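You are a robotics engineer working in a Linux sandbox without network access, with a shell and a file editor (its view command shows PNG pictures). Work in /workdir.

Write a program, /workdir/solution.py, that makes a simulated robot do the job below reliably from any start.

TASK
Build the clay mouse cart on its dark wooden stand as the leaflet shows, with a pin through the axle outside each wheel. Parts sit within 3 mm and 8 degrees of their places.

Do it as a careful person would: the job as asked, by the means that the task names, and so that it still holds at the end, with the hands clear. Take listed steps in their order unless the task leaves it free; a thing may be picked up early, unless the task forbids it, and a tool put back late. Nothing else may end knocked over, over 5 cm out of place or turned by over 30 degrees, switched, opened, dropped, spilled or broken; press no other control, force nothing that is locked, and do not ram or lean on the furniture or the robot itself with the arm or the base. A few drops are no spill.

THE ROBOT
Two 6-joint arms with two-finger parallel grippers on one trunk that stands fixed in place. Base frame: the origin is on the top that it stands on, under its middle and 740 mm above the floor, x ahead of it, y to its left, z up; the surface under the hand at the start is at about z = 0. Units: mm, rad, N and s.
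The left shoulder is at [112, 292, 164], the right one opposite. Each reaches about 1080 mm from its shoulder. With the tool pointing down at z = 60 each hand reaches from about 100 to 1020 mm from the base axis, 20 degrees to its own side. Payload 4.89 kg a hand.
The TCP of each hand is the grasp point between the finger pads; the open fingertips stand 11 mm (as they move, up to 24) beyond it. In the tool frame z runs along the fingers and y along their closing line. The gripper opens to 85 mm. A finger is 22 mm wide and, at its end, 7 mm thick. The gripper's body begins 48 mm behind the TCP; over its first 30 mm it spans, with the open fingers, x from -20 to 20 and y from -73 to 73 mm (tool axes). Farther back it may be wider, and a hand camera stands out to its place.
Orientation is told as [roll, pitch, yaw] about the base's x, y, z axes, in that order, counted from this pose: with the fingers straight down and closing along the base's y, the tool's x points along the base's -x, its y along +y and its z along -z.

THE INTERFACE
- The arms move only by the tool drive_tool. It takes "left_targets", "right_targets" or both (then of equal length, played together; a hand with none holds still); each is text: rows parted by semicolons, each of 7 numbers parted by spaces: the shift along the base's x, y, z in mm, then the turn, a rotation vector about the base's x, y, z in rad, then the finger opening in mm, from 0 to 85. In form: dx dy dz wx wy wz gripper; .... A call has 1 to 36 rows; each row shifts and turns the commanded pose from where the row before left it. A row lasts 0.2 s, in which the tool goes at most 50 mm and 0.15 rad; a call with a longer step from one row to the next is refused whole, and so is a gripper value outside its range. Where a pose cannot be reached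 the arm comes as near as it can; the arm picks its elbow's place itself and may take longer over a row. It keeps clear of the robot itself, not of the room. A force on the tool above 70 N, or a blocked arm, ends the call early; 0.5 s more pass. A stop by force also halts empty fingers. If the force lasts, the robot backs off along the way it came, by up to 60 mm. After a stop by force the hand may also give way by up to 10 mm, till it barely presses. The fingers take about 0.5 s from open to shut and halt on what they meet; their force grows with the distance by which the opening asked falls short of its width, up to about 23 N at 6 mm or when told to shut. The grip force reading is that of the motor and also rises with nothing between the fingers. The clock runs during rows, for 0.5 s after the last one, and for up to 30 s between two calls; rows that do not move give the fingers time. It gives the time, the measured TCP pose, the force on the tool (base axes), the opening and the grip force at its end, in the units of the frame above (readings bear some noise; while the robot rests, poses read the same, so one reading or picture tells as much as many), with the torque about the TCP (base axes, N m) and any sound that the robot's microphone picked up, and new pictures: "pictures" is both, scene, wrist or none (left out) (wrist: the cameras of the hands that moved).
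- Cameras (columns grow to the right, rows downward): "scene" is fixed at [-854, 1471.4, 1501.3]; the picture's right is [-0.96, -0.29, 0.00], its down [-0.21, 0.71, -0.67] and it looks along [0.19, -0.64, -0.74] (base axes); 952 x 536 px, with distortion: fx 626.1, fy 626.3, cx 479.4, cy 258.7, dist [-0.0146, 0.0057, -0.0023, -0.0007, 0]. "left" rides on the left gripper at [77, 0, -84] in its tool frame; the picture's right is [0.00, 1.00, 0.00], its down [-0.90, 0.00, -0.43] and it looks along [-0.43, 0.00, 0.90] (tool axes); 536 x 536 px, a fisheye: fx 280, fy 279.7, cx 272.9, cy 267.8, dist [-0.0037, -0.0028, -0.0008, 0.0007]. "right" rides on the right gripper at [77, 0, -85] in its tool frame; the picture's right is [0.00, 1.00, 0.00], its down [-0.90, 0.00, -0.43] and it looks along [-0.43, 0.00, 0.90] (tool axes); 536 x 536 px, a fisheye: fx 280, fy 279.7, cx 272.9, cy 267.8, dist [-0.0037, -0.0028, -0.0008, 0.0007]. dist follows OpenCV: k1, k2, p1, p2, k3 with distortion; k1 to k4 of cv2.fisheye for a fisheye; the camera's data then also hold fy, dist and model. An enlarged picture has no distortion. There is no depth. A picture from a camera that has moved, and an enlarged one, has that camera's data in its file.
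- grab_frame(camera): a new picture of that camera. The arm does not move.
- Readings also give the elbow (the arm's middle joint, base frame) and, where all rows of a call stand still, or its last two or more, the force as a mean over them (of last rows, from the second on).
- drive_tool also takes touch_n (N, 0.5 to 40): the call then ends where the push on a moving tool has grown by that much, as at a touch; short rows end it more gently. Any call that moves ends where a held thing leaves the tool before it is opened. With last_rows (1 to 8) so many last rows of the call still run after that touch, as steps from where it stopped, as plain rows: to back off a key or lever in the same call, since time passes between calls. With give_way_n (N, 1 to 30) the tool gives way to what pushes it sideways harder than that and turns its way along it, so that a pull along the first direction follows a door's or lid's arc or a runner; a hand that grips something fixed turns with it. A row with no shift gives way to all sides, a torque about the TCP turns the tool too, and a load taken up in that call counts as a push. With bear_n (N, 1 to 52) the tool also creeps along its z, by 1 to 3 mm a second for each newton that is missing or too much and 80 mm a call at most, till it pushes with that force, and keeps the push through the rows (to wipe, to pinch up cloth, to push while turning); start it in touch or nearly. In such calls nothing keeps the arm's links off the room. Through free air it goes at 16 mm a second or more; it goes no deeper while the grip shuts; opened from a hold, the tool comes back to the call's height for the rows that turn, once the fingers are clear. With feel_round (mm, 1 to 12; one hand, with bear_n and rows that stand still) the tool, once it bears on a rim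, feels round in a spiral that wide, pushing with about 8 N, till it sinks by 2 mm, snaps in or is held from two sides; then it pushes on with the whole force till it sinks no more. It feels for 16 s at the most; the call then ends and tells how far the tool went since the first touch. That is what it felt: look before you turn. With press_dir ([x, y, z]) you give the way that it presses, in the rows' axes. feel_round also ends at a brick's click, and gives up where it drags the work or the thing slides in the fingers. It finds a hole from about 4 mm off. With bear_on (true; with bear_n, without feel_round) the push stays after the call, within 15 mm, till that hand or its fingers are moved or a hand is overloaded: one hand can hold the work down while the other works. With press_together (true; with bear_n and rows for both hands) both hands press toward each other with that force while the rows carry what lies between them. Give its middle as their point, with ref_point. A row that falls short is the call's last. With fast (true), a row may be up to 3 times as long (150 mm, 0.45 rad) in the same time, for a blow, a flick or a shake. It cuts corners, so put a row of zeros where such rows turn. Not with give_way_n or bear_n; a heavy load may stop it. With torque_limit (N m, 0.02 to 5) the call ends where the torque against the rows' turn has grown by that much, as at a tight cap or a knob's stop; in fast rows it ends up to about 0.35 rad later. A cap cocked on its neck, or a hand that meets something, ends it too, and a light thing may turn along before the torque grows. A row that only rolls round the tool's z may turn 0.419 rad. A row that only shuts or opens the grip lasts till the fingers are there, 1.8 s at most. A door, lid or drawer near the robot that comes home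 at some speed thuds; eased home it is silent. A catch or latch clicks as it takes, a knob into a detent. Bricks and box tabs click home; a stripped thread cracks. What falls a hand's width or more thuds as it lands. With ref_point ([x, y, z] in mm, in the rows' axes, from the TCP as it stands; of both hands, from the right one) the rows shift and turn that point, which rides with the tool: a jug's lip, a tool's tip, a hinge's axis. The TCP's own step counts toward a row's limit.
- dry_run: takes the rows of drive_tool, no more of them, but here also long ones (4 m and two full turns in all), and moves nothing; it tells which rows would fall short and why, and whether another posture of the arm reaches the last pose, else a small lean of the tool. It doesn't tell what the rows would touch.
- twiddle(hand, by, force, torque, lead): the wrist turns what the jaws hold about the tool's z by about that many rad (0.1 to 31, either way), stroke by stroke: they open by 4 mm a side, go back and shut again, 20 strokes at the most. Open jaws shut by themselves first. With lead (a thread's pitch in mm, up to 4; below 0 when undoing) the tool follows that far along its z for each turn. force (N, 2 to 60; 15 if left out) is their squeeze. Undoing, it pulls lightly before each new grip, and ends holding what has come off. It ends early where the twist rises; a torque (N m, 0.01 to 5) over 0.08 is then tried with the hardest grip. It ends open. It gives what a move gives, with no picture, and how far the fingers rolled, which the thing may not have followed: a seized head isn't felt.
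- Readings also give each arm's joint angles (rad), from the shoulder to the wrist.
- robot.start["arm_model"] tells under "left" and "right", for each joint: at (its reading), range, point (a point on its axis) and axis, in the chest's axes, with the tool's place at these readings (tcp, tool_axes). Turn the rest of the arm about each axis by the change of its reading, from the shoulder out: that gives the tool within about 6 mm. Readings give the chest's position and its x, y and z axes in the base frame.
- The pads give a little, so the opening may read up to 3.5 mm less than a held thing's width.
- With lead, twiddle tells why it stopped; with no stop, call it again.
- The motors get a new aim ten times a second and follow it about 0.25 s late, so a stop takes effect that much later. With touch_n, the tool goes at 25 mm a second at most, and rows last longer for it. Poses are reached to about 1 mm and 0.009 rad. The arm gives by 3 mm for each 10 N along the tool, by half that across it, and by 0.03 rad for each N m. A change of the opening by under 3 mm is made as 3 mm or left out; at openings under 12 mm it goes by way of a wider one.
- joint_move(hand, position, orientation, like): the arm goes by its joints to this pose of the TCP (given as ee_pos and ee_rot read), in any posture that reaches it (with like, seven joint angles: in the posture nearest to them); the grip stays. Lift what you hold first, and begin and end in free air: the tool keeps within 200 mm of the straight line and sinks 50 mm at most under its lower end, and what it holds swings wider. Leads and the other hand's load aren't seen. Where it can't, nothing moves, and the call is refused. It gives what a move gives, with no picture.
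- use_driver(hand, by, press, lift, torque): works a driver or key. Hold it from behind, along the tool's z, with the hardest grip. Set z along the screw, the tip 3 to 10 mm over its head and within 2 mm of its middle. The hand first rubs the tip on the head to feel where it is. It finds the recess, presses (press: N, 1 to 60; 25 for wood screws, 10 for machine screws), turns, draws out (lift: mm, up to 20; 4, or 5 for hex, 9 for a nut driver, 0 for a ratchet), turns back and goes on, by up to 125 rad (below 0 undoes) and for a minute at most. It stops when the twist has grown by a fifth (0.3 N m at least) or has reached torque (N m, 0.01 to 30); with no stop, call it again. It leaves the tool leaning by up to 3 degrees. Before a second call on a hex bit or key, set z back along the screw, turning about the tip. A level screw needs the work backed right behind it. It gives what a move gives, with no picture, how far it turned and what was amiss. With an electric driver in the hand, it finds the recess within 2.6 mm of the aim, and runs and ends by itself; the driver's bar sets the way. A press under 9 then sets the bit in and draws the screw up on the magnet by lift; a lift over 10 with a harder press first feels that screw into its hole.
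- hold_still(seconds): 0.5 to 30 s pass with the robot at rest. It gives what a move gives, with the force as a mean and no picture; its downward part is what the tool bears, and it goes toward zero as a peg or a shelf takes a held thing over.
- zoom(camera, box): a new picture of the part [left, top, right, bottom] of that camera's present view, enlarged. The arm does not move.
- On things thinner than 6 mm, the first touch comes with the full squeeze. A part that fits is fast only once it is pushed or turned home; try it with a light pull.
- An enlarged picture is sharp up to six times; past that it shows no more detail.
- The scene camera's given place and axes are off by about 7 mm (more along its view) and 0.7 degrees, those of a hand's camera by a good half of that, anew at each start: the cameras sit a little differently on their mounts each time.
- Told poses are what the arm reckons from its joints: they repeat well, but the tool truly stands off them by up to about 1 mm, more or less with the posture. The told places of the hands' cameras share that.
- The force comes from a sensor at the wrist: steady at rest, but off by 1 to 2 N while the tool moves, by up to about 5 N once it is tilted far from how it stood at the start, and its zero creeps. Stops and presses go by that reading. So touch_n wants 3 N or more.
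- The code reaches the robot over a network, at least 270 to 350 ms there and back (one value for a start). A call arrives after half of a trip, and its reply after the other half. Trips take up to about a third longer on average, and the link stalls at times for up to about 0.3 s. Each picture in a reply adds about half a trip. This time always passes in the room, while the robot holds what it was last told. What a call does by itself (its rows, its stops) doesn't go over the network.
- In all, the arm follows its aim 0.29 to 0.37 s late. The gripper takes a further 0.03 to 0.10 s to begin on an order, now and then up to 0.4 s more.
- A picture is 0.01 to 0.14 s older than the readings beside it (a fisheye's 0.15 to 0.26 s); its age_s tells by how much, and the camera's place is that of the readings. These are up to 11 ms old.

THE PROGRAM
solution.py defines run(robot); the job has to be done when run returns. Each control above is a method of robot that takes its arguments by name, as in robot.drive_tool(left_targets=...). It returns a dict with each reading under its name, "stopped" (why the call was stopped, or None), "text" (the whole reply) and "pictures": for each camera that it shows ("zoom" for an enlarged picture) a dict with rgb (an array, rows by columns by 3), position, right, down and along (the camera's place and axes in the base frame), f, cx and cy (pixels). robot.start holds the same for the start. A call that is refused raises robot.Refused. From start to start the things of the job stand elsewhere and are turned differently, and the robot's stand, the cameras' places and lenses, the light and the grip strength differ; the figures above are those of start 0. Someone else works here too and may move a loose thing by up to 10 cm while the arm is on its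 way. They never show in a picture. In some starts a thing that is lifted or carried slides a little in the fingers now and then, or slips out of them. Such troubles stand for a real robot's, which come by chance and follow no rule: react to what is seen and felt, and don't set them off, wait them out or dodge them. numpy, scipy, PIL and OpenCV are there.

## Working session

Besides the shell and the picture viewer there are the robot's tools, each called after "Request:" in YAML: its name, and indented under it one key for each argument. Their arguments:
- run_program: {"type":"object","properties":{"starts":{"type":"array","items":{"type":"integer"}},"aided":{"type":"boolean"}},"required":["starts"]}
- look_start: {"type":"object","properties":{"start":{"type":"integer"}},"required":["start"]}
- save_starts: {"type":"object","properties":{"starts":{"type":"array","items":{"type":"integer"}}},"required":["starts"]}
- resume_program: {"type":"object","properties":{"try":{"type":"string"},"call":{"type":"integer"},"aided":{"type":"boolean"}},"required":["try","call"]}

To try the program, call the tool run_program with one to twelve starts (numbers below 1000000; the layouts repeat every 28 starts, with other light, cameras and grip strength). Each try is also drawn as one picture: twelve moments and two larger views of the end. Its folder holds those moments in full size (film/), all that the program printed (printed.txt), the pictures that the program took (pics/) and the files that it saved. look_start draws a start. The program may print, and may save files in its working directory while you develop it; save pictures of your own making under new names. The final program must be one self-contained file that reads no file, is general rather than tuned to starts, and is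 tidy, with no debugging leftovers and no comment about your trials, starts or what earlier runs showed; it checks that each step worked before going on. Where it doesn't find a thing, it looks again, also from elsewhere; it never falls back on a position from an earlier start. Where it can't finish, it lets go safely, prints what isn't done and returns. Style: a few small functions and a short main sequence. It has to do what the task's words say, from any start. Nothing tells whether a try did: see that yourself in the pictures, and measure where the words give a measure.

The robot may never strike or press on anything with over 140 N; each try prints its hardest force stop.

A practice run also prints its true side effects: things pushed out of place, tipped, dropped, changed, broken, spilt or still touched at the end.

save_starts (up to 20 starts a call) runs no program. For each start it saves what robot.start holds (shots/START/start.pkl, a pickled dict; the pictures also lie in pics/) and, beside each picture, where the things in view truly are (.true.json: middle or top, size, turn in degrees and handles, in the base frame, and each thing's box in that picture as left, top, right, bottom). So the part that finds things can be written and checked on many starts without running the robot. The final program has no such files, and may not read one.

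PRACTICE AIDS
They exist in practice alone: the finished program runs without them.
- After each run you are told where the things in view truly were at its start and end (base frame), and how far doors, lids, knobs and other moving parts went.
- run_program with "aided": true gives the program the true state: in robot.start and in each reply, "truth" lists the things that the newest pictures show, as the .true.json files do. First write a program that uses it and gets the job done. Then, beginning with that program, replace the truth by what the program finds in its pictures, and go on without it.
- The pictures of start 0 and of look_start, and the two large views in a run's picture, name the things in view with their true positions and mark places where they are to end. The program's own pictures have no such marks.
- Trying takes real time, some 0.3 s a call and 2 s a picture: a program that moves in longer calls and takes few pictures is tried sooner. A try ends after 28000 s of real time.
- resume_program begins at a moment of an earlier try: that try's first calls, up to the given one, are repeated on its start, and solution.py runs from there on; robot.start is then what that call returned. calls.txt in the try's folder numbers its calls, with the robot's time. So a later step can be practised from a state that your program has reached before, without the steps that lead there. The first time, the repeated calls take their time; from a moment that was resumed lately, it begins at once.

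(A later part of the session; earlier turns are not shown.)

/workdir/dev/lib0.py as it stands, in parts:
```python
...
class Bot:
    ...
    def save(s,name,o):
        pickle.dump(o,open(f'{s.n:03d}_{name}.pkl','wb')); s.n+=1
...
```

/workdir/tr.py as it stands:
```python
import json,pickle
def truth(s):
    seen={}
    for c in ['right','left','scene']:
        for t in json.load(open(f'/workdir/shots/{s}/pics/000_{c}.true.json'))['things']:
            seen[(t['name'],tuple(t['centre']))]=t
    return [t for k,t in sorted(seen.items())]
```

View /workdir/pics/a.png

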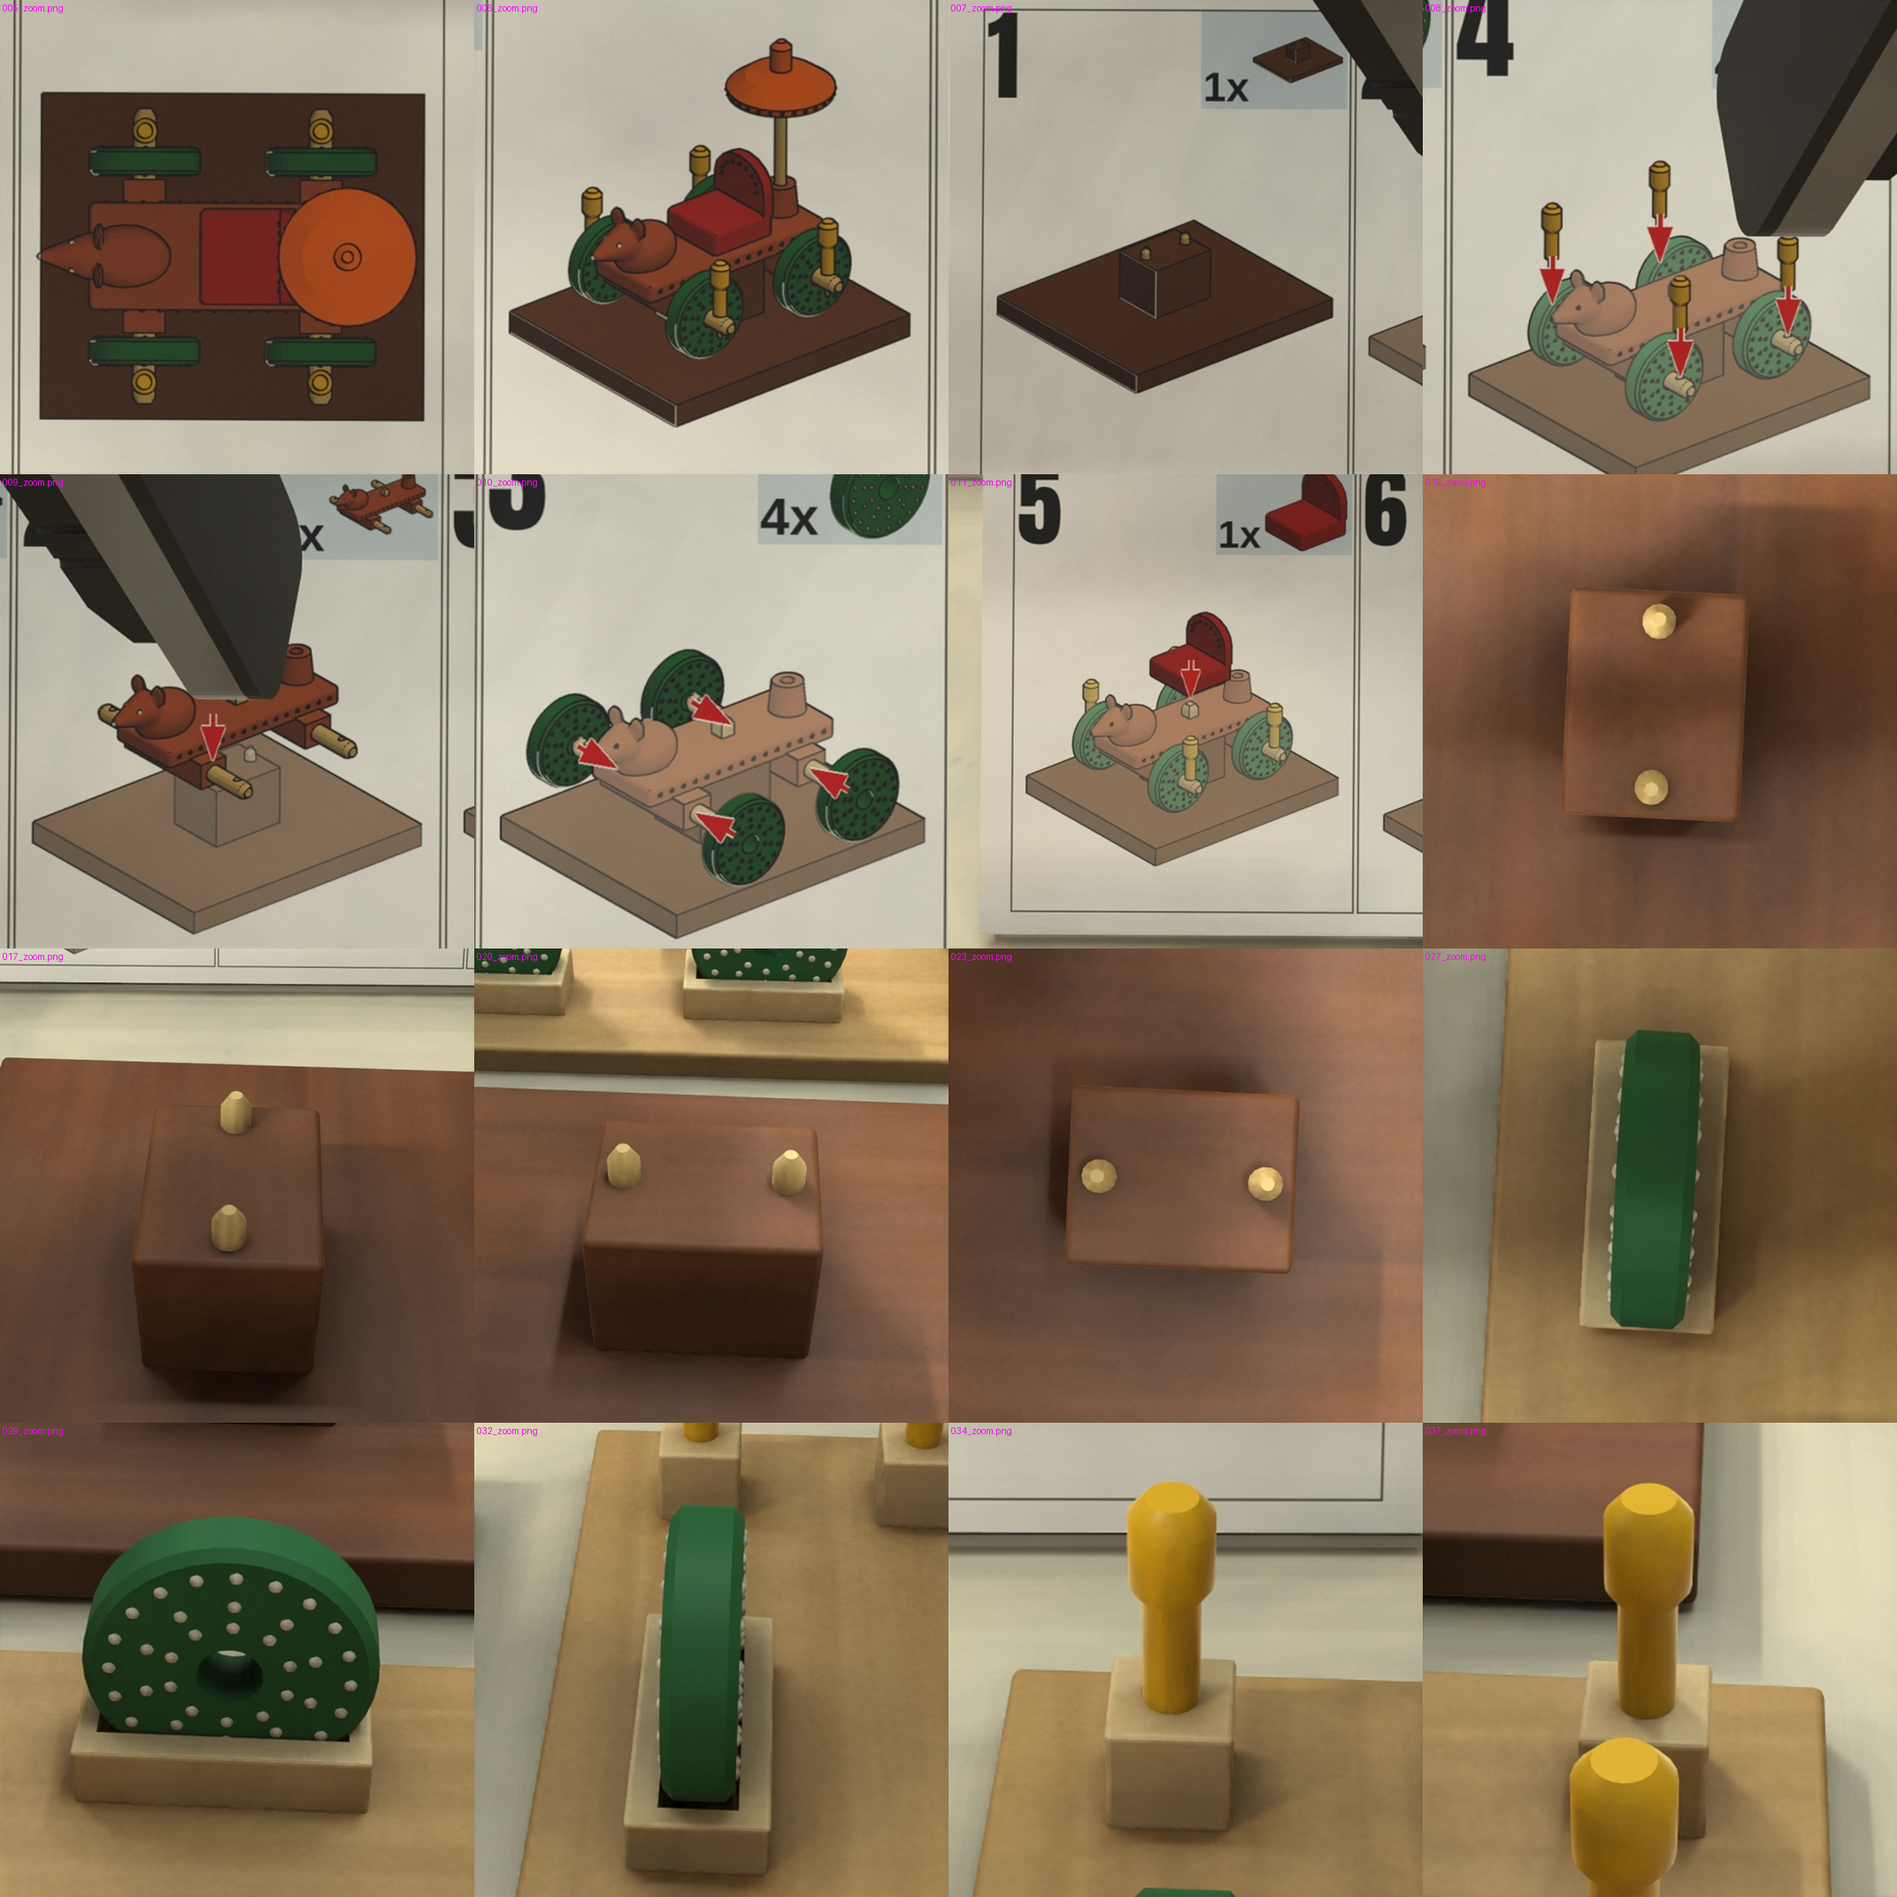

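View /workdir/pics/b.png

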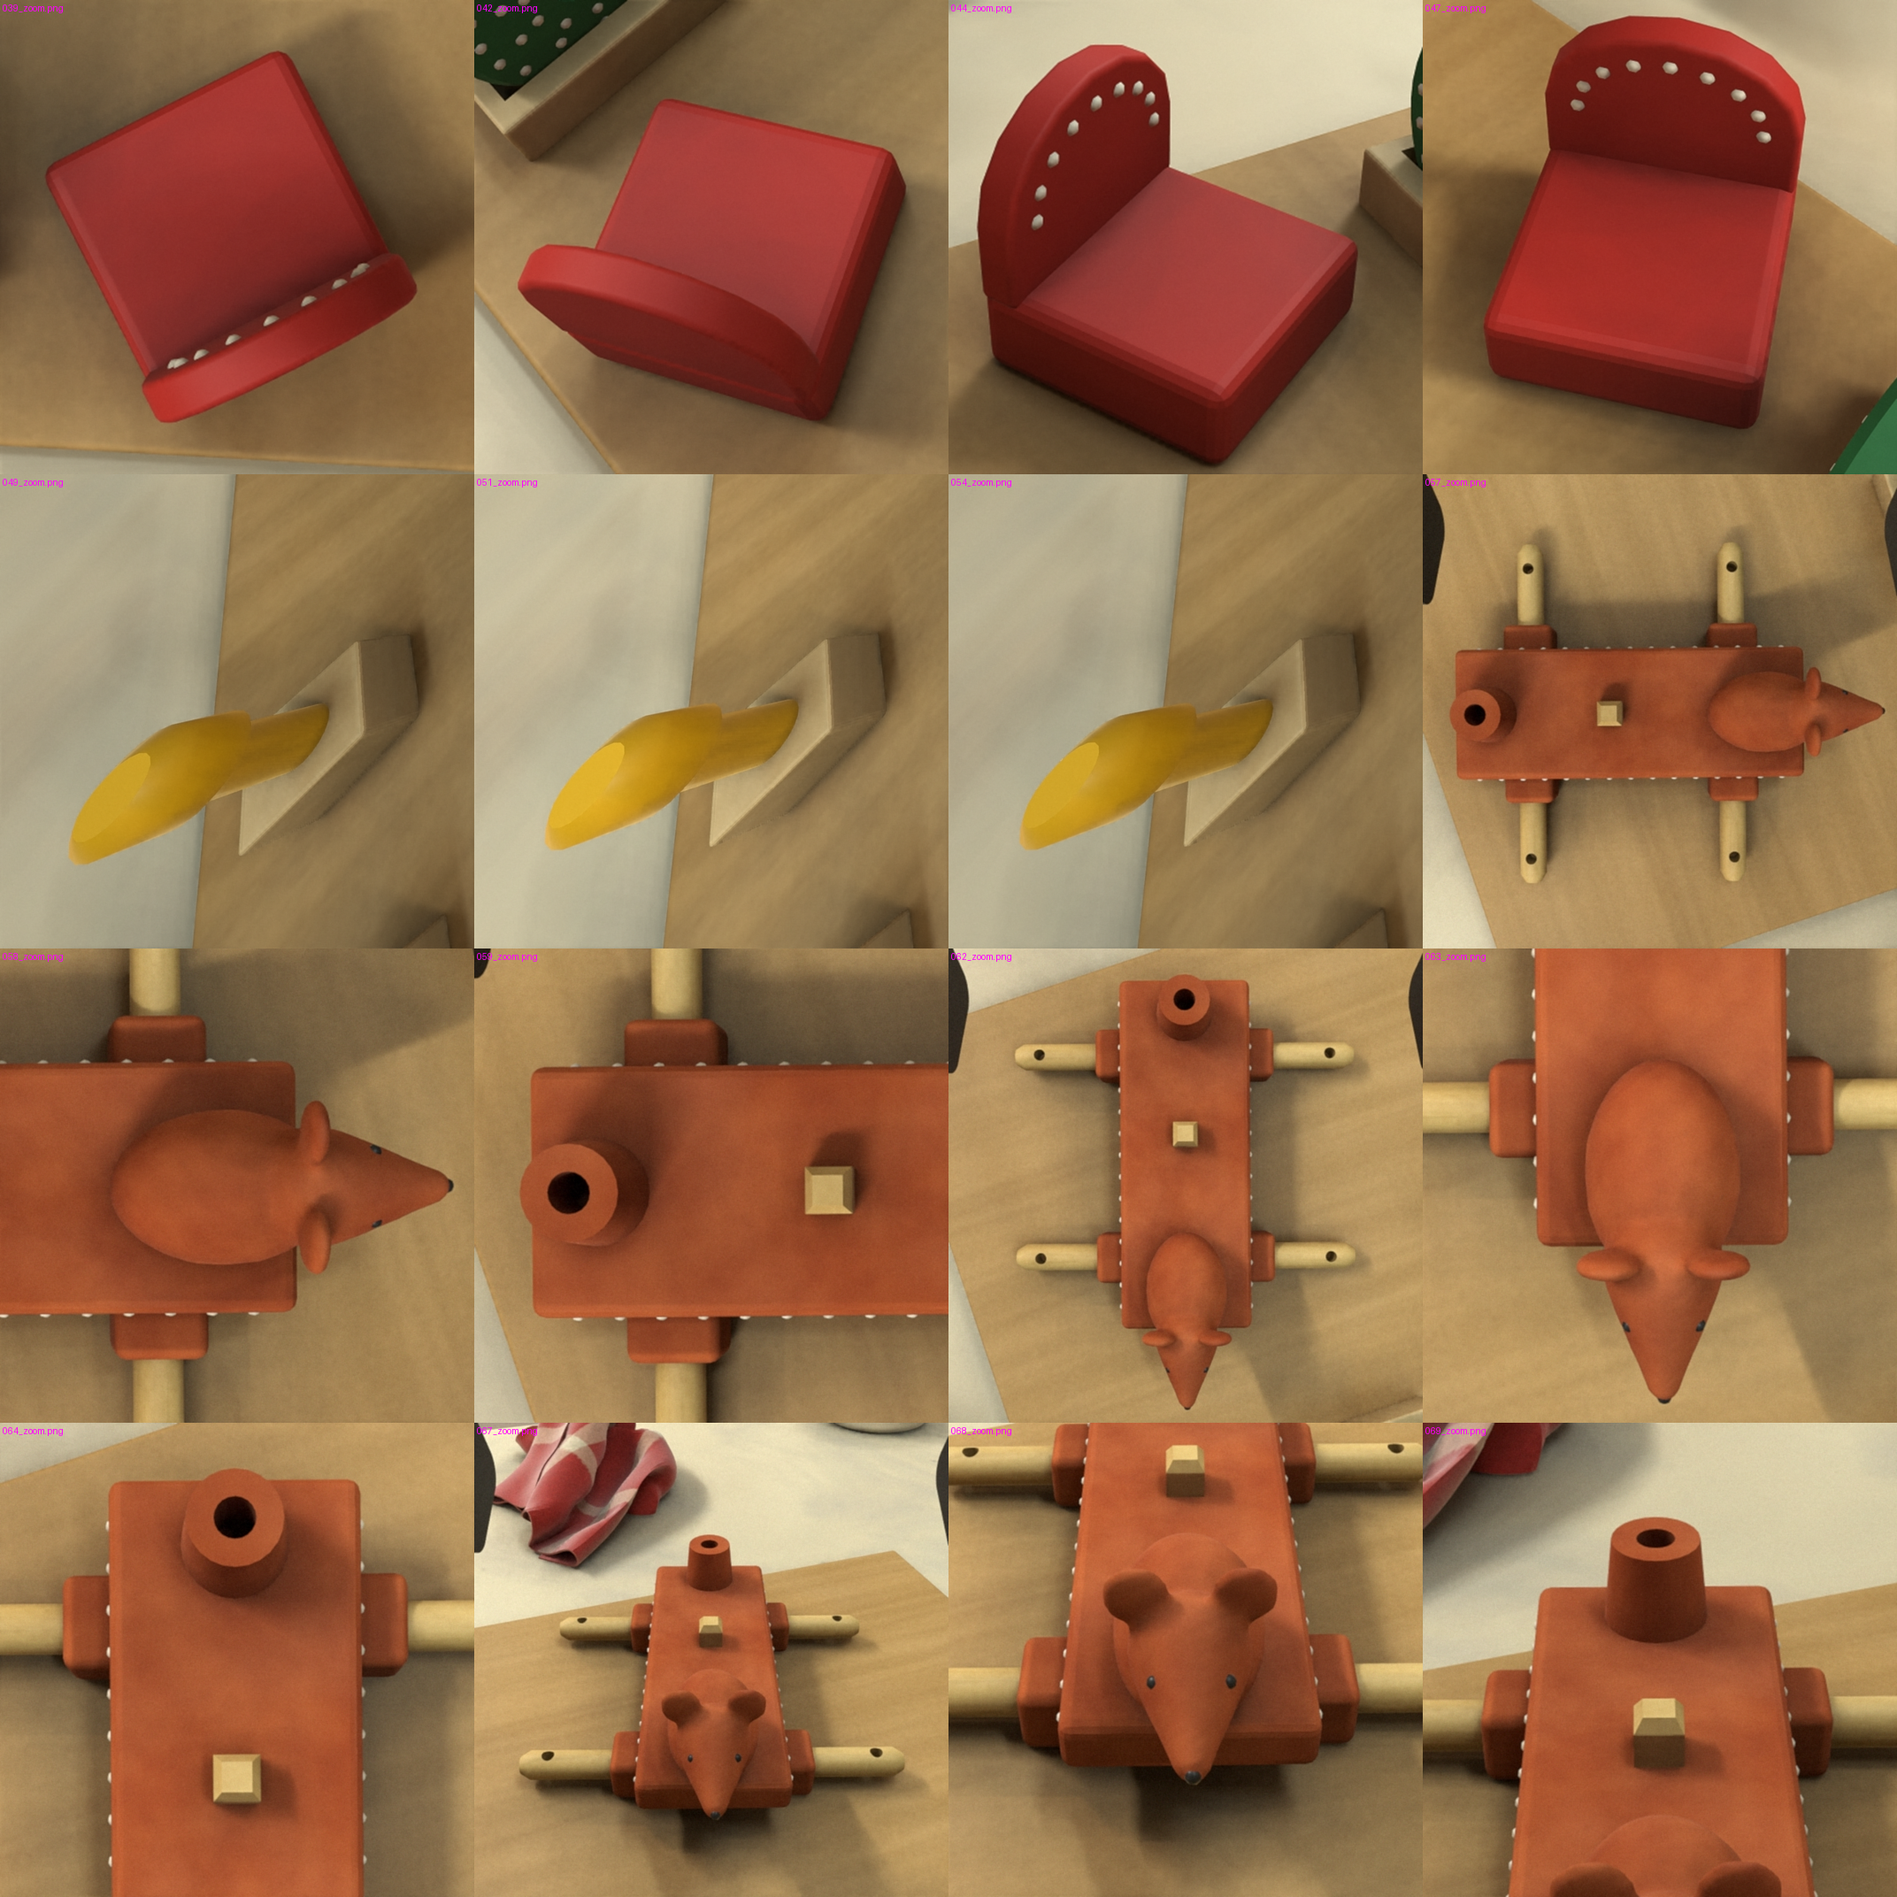

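View /workdir/runs/005_start2/film.png

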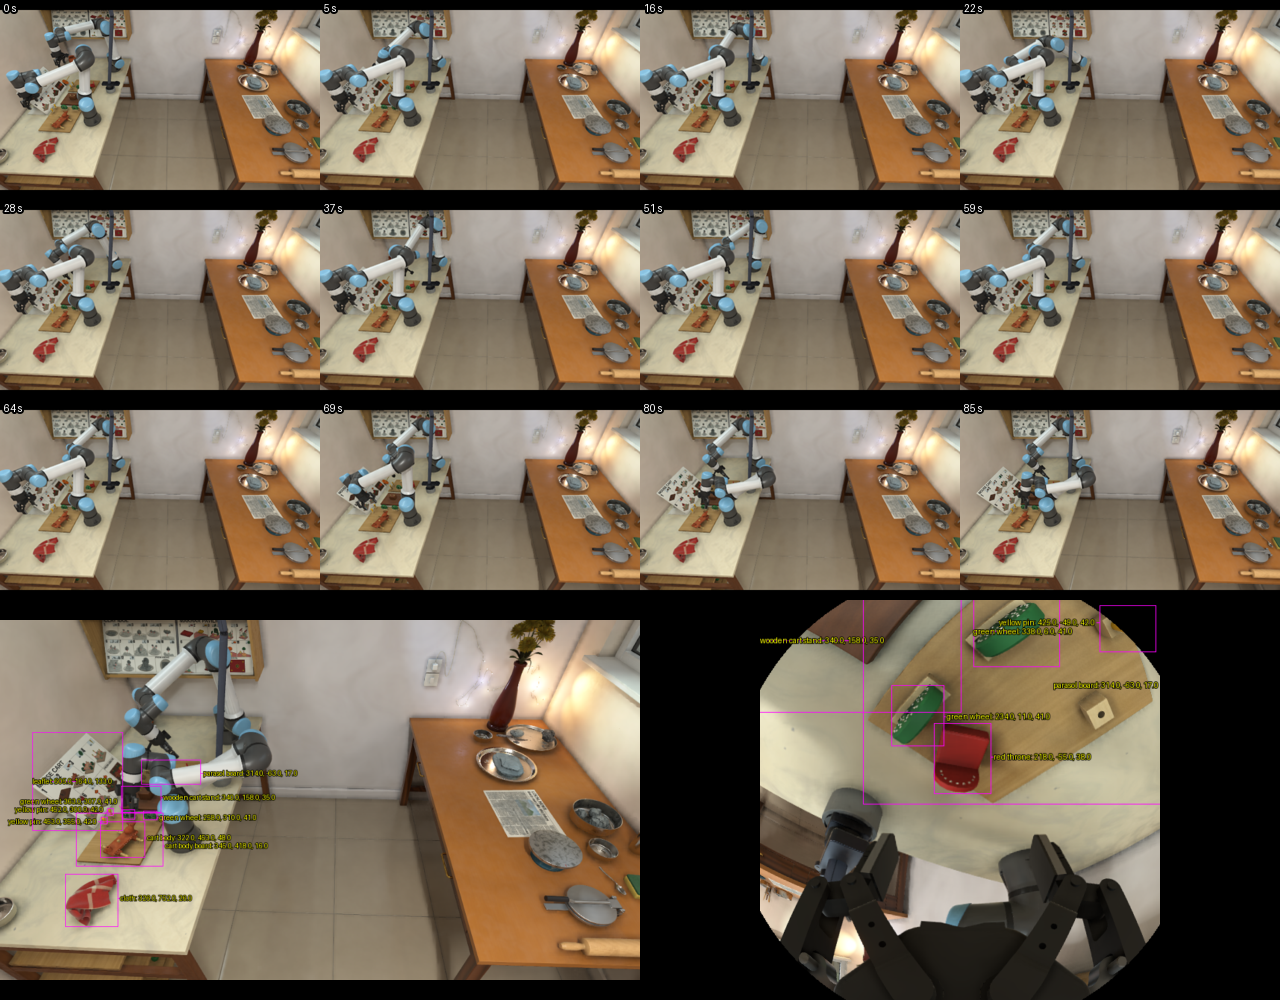

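```bash
cd /workdir; python3 -c "
from PIL import Image
im=Image.new('RGB',(1500,1000))
a=Image.open('runs/005_start2/film/06_51s.png'); print(a.size)
s=a.size[0]/952
im.paste(a.crop((int(50*s),0,int(450*s),int(300*s))).resize((750,560),Image.LANCZOS),(0,0))
for i,k in enumerate((5,9,12)):
    a=Image.open(f'shots/{k}/pics/000_scene.png').resize((750,422)); im.paste(a,[(750,0),(0,570),(750,570)][i])
im.save('pics/a.png')
"; ls -la --time-style=full-iso runs/005_start2 | head -8; for k in 0 1 2 3 4 5 9 12; do cat shots/$k/pics/000_scene.json | cut -c1-50; echo; done
```

```text
(640, 400)
total 33372
drwxr-xr-x 4 agent agent    4096 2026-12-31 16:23:57.503023096 +0000 .
drwxr-xr-x 5 agent agent    4096 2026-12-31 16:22:21.235019577 +0000 ..
-rw-r--r-- 1 agent agent  862717 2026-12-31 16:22:26.895760296 +0000 000_leaf.pkl
-rw-r--r-- 1 agent agent  862717 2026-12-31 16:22:27.645819242 +0000 001_leaf.pkl
-rw-r--r-- 1 agent agent  862717 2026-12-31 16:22:28.493820981 +0000 002_leaf.pkl
-rw-r--r-- 1 agent agent  862717 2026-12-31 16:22:29.270786355 +0000 003_leaf.pkl
-rw-r--r-- 1 agent agent  862717 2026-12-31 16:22:30.114316625 +0000 004_leaf.pkl
{"position": [-854.0, 1471.4, 1501.3], "right": [-

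{"position": [-380.7, 1237.8, 1363.1], "right": [-

{"position": [-613.0, 1434.6, 1214.9], "right": [-

{"position": [-314.5, 1619.3, 543.1], "right": [-0

{"position": [-344.4, 2102.5, 665.8], "right": [-0

{"position": [-565.2, 1324.8, 1310.2], "right": [-

{"position": [-563.1, 2153.1, 1463.9], "right": [-

{"position": [-511.6, 2392.8, 642.8], "right": [-0
```

View /workdir/pics/a.png

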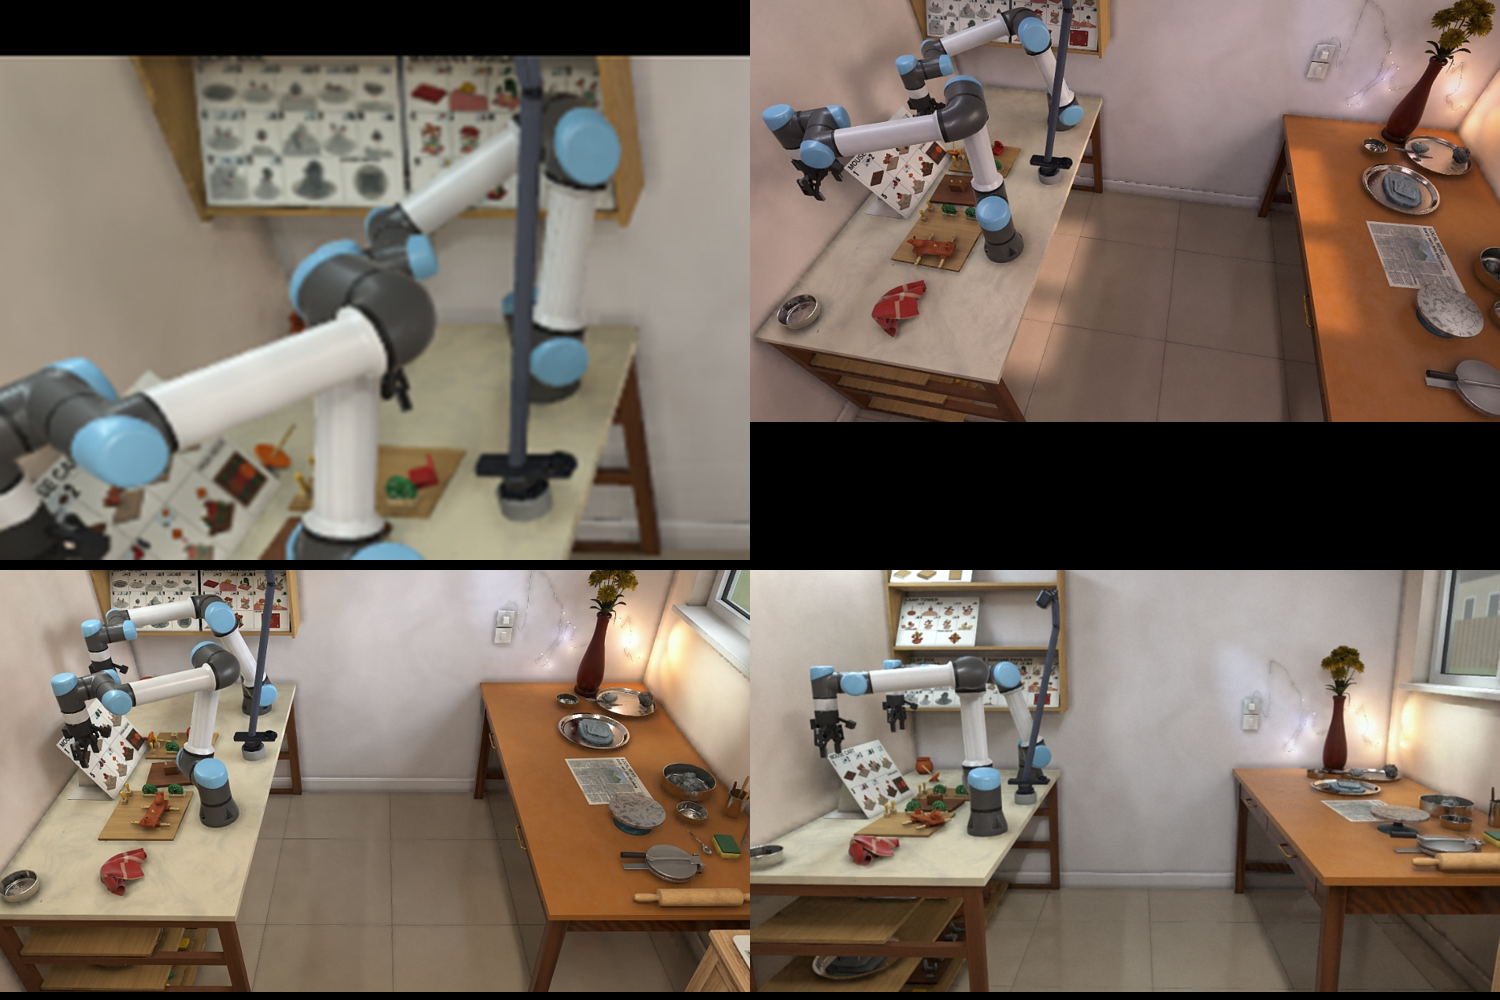

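```bash
cd /workdir; python3 -c "
from PIL import Image, ImageDraw
import json
from tr import *
for k in range(28):
    c=json.load(open(f'shots/{k}/pics/000_scene.json')); print(k,c['position'],[t['centre'][:2] for t in truth(k) if t['name']=='cloth'])
im=Image.new('RGB',(2000,2000))
for i,k in enumerate((4,9,2,13)):
    a=Image.open(f'shots/{k}/pics/000_scene.png').crop((0,0,500,500)).resize((1000,1000),Image.LANCZOS)
    d=ImageDraw.Draw(a)
    for v in range(0,1000,100):
        d.line([(v,0),(v,8)],fill='red'); d.text((v,8),str(v//2),fill='red'); d.line([(0,v),(8,v)],fill='red'); d.text((8,v),str(v//2),fill='red')
    im.paste(a,((i%2)*1000,(i//2)*1000))
im.save('pics/a.png')
"
```

```text
0 [-854.0, 1471.4, 1501.3] [[376.0, 702.0]]
1 [-380.7, 1237.8, 1363.1] [[326.0, 752.0]]
2 [-613.0, 1434.6, 1214.9] [[326.0, 752.0]]
3 [-314.5, 1619.3, 543.1] [[376.0, 702.0]]
4 [-344.4, 2102.5, 665.8] [[326.0, 752.0]]
5 [-565.2, 1324.8, 1310.2] []
6 [-337.5, 1453.1, 1025.0] []
7 [-735.0, 2099.8, 1466.0] [[326.0, 752.0]]
8 [-317.0, 1623.3, 712.3] [[326.0, 752.0]]
9 [-563.1, 2153.1, 1463.9] [[326.0, 752.0]]
10 [-1056.0, 1778.8, 1280.6] [[326.0, 752.0]]
11 [-675.4, 1670.0, 1406.4] [[376.0, 702.0]]
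12 [-511.6, 2392.8, 642.8] [[376.0, 702.0]]
13 [-674.8, 1467.8, 1220.8] [[326.0, 752.0]]
14 [-732.5, 2078.5, 860.7] [[326.0, 752.0]]
15 [-326.9, 1560.6, 1008.3] []
16 [-611.5, 1803.0, 1121.4] [[326.0, 752.0]]
17 [-1347.6, -542.4, 1317.0] [[326.0, 752.0]]
18 [-1155.9, -510.9, 1425.9] [[326.0, 752.0]]
19 [-400.6, 1640.3, 1395.2] [[326.0, 752.0]]
20 [-325.2, 1838.5, 1181.0] [[376.0, 702.0]]
21 [-851.0, 1608.1, 1336.9] [[376.0, 702.0]]
22 [-254.0, 1752.8, 1297.1] [[326.0, 752.0]]
23 [-449.4, 1834.3, 1191.2] []
24 [-276.8, 1523.0, 961.2] [[326.0, 752.0]]
25 [-1255.8, 2066.3, 1374.9] [[326.0, 752.0]]
26 [-575.7, 2451.4, 798.4] [[326.0, 752.0]]
27 [-593.3, 1472.1, 1031.0] [[376.0, 702.0]]
```

View /workdir/pics/a.png

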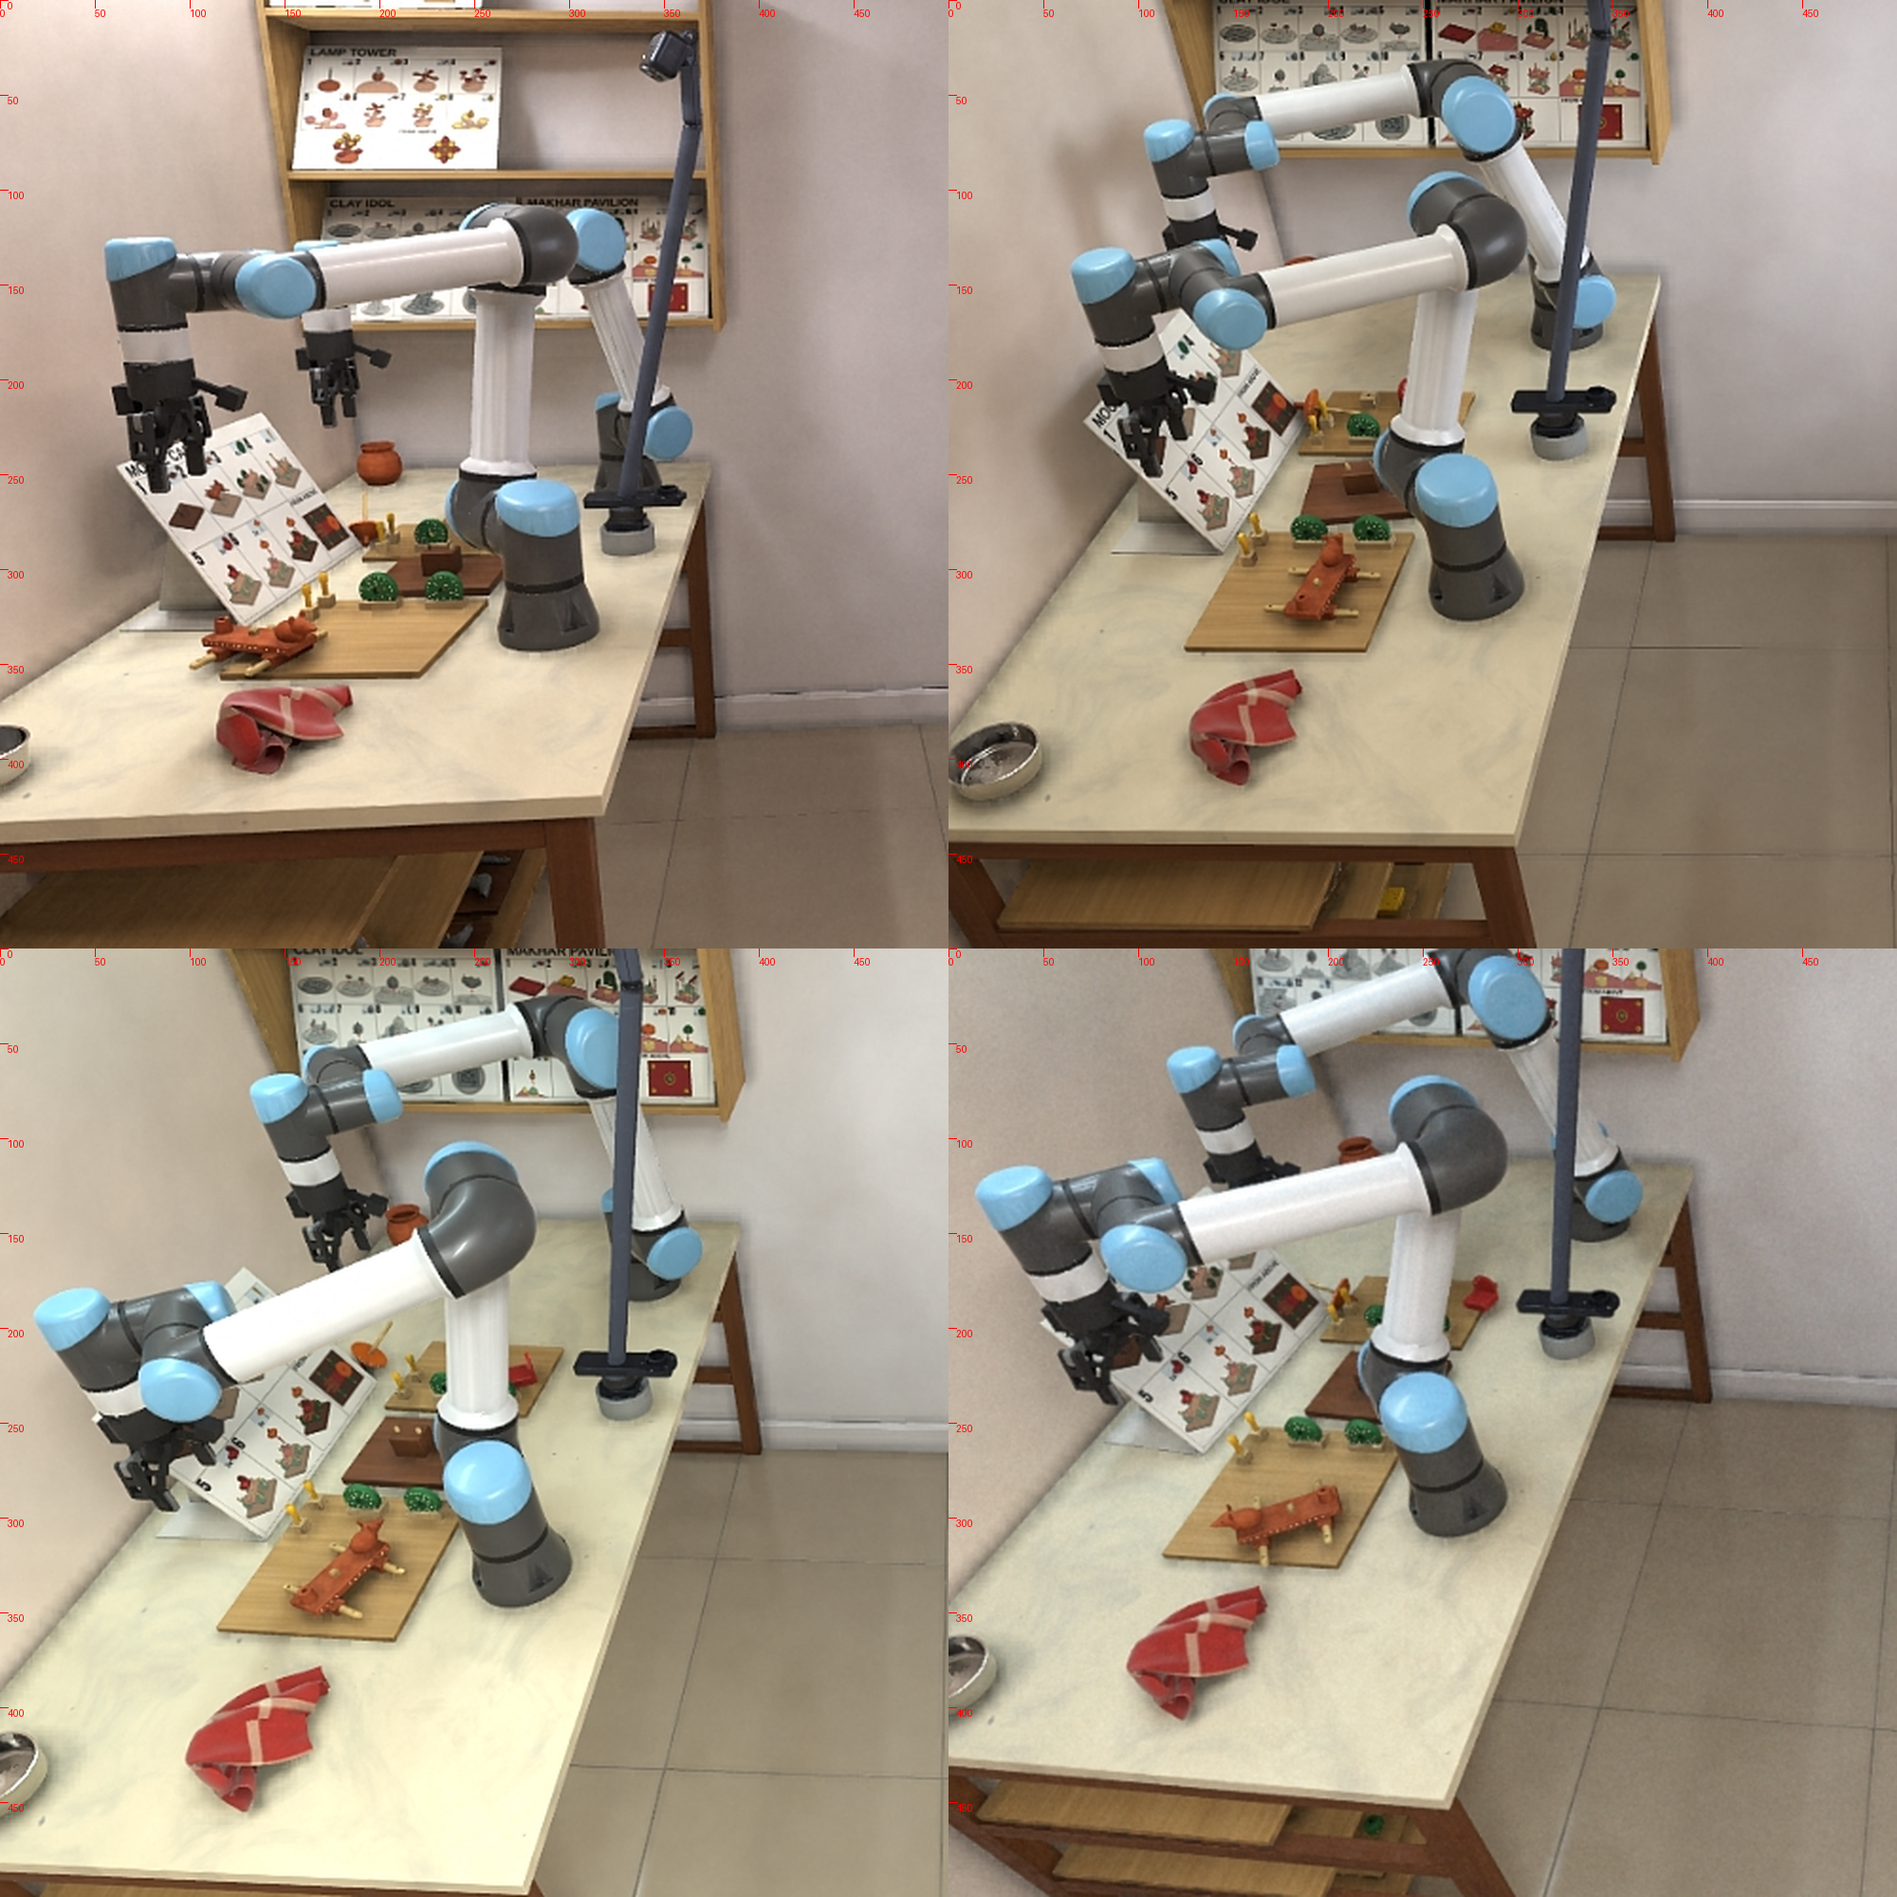

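```bash
cd /workdir; cat > dev/tri.py <<'E'
import json,numpy as np,cv2
def ray(c,uv):
    K=np.array([[c['f'],0,c['cx']],[0,c.get('fy',c['f']),c['cy']],[0,0,1]])
    uv=np.array(uv,float).reshape(1,1,2)
    if c.get('model')=='radial': p=cv2.undistortPoints(uv,K,np.array(c['dist'],float)).ravel()
    elif c.get('model')=='fisheye': p=cv2.fisheye.undistortPoints(uv,K,np.array(c['dist'],float)).ravel()
    else: p=np.array([(uv[0,0,0]-c['cx'])/c['f'],(uv[0,0,1]-c['cy'])/c['f']])
    d=p[0]*np.array(c['right'])+p[1]*np.array(c['down'])+np.array(c['along'])
    return np.array(c['position'],float),d/np.linalg.norm(d)
def tri(rs):
    A=np.zeros((3,3));b=np.zeros(3)
    for o,d in rs:
        M=np.eye(3)-np.outer(d,d);A+=M;b+=M@o
    p=np.linalg.solve(A,b)
    return p.round(1),[round(float(np.linalg.norm(np.cross(p-o,d))),1) for o,d in rs]
E
python3 -c "
import sys; sys.path.insert(0,'dev')
from tri import *
C={k:json.load(open(f'shots/{k}/pics/000_scene.json')) for k in (4,9,2,13)}
s=2000/1932/2
def T(n,**p): print(n,tri([ray(C[int(k[1:])],np.array(v)*s) for k,v in p.items()]))
T('shelf front',s4=(727,335),s9=(722,167),s2=(740,176),s13=(747,113))
T('shelf back',s4=(740,328),s9=(737,133),s2=(759,133),s13=(766,72))
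T('table far',s4=(722,470),s9=(724,281),s2=(752,280),s13=(756,221))
T('table near',s4=(612,810),s9=(576,848),s2=(535,938),s13=(510,866))
T('mast bend',s4=(703,130),s9=(665,35),s2=(644,40))
T('mast foot',s4=(641,505),s9=(620,405),s2=(628,422),s13=(629,360))
T('mast bar front',s4=(596,510),s9=(574,410),s2=(585,425),s13=(580,362))
T('mast bar back',s4=(698,503),s9=(679,406),s2=(689,422),s13=(683,360))
"

```

```text
shelf front (array([-132.3, -551.9,  320.1]), [16.5, 25.8, 32.4, 7.2])
shelf back (array([-135.8, -775.1,  311.6]), [6.5, 20.0, 26.2, 6.9])
table far (array([ -82.2, -738. ,  -33.6]), [10.9, 29.7, 33.9, 8.6])
table near (array([-92.6, 902.5, -25.7]), [7.4, 15.3, 15.4, 3.2])
mast bend (array([-140. ,  -56.2,  745.4]), [6.9, 22.2, 24.1])
mast foot (array([  5.4, -21.3,  80.1]), [8.8, 28.6, 27.7, 6.9])
mast bar front (array([ 88.7, -11.8,  76.1]), [8.2, 27.6, 27.2, 5.1])
mast bar back (array([-100.8,  -26.5,   79.5]), [9.4, 25.0, 28.7, 6.7])
```

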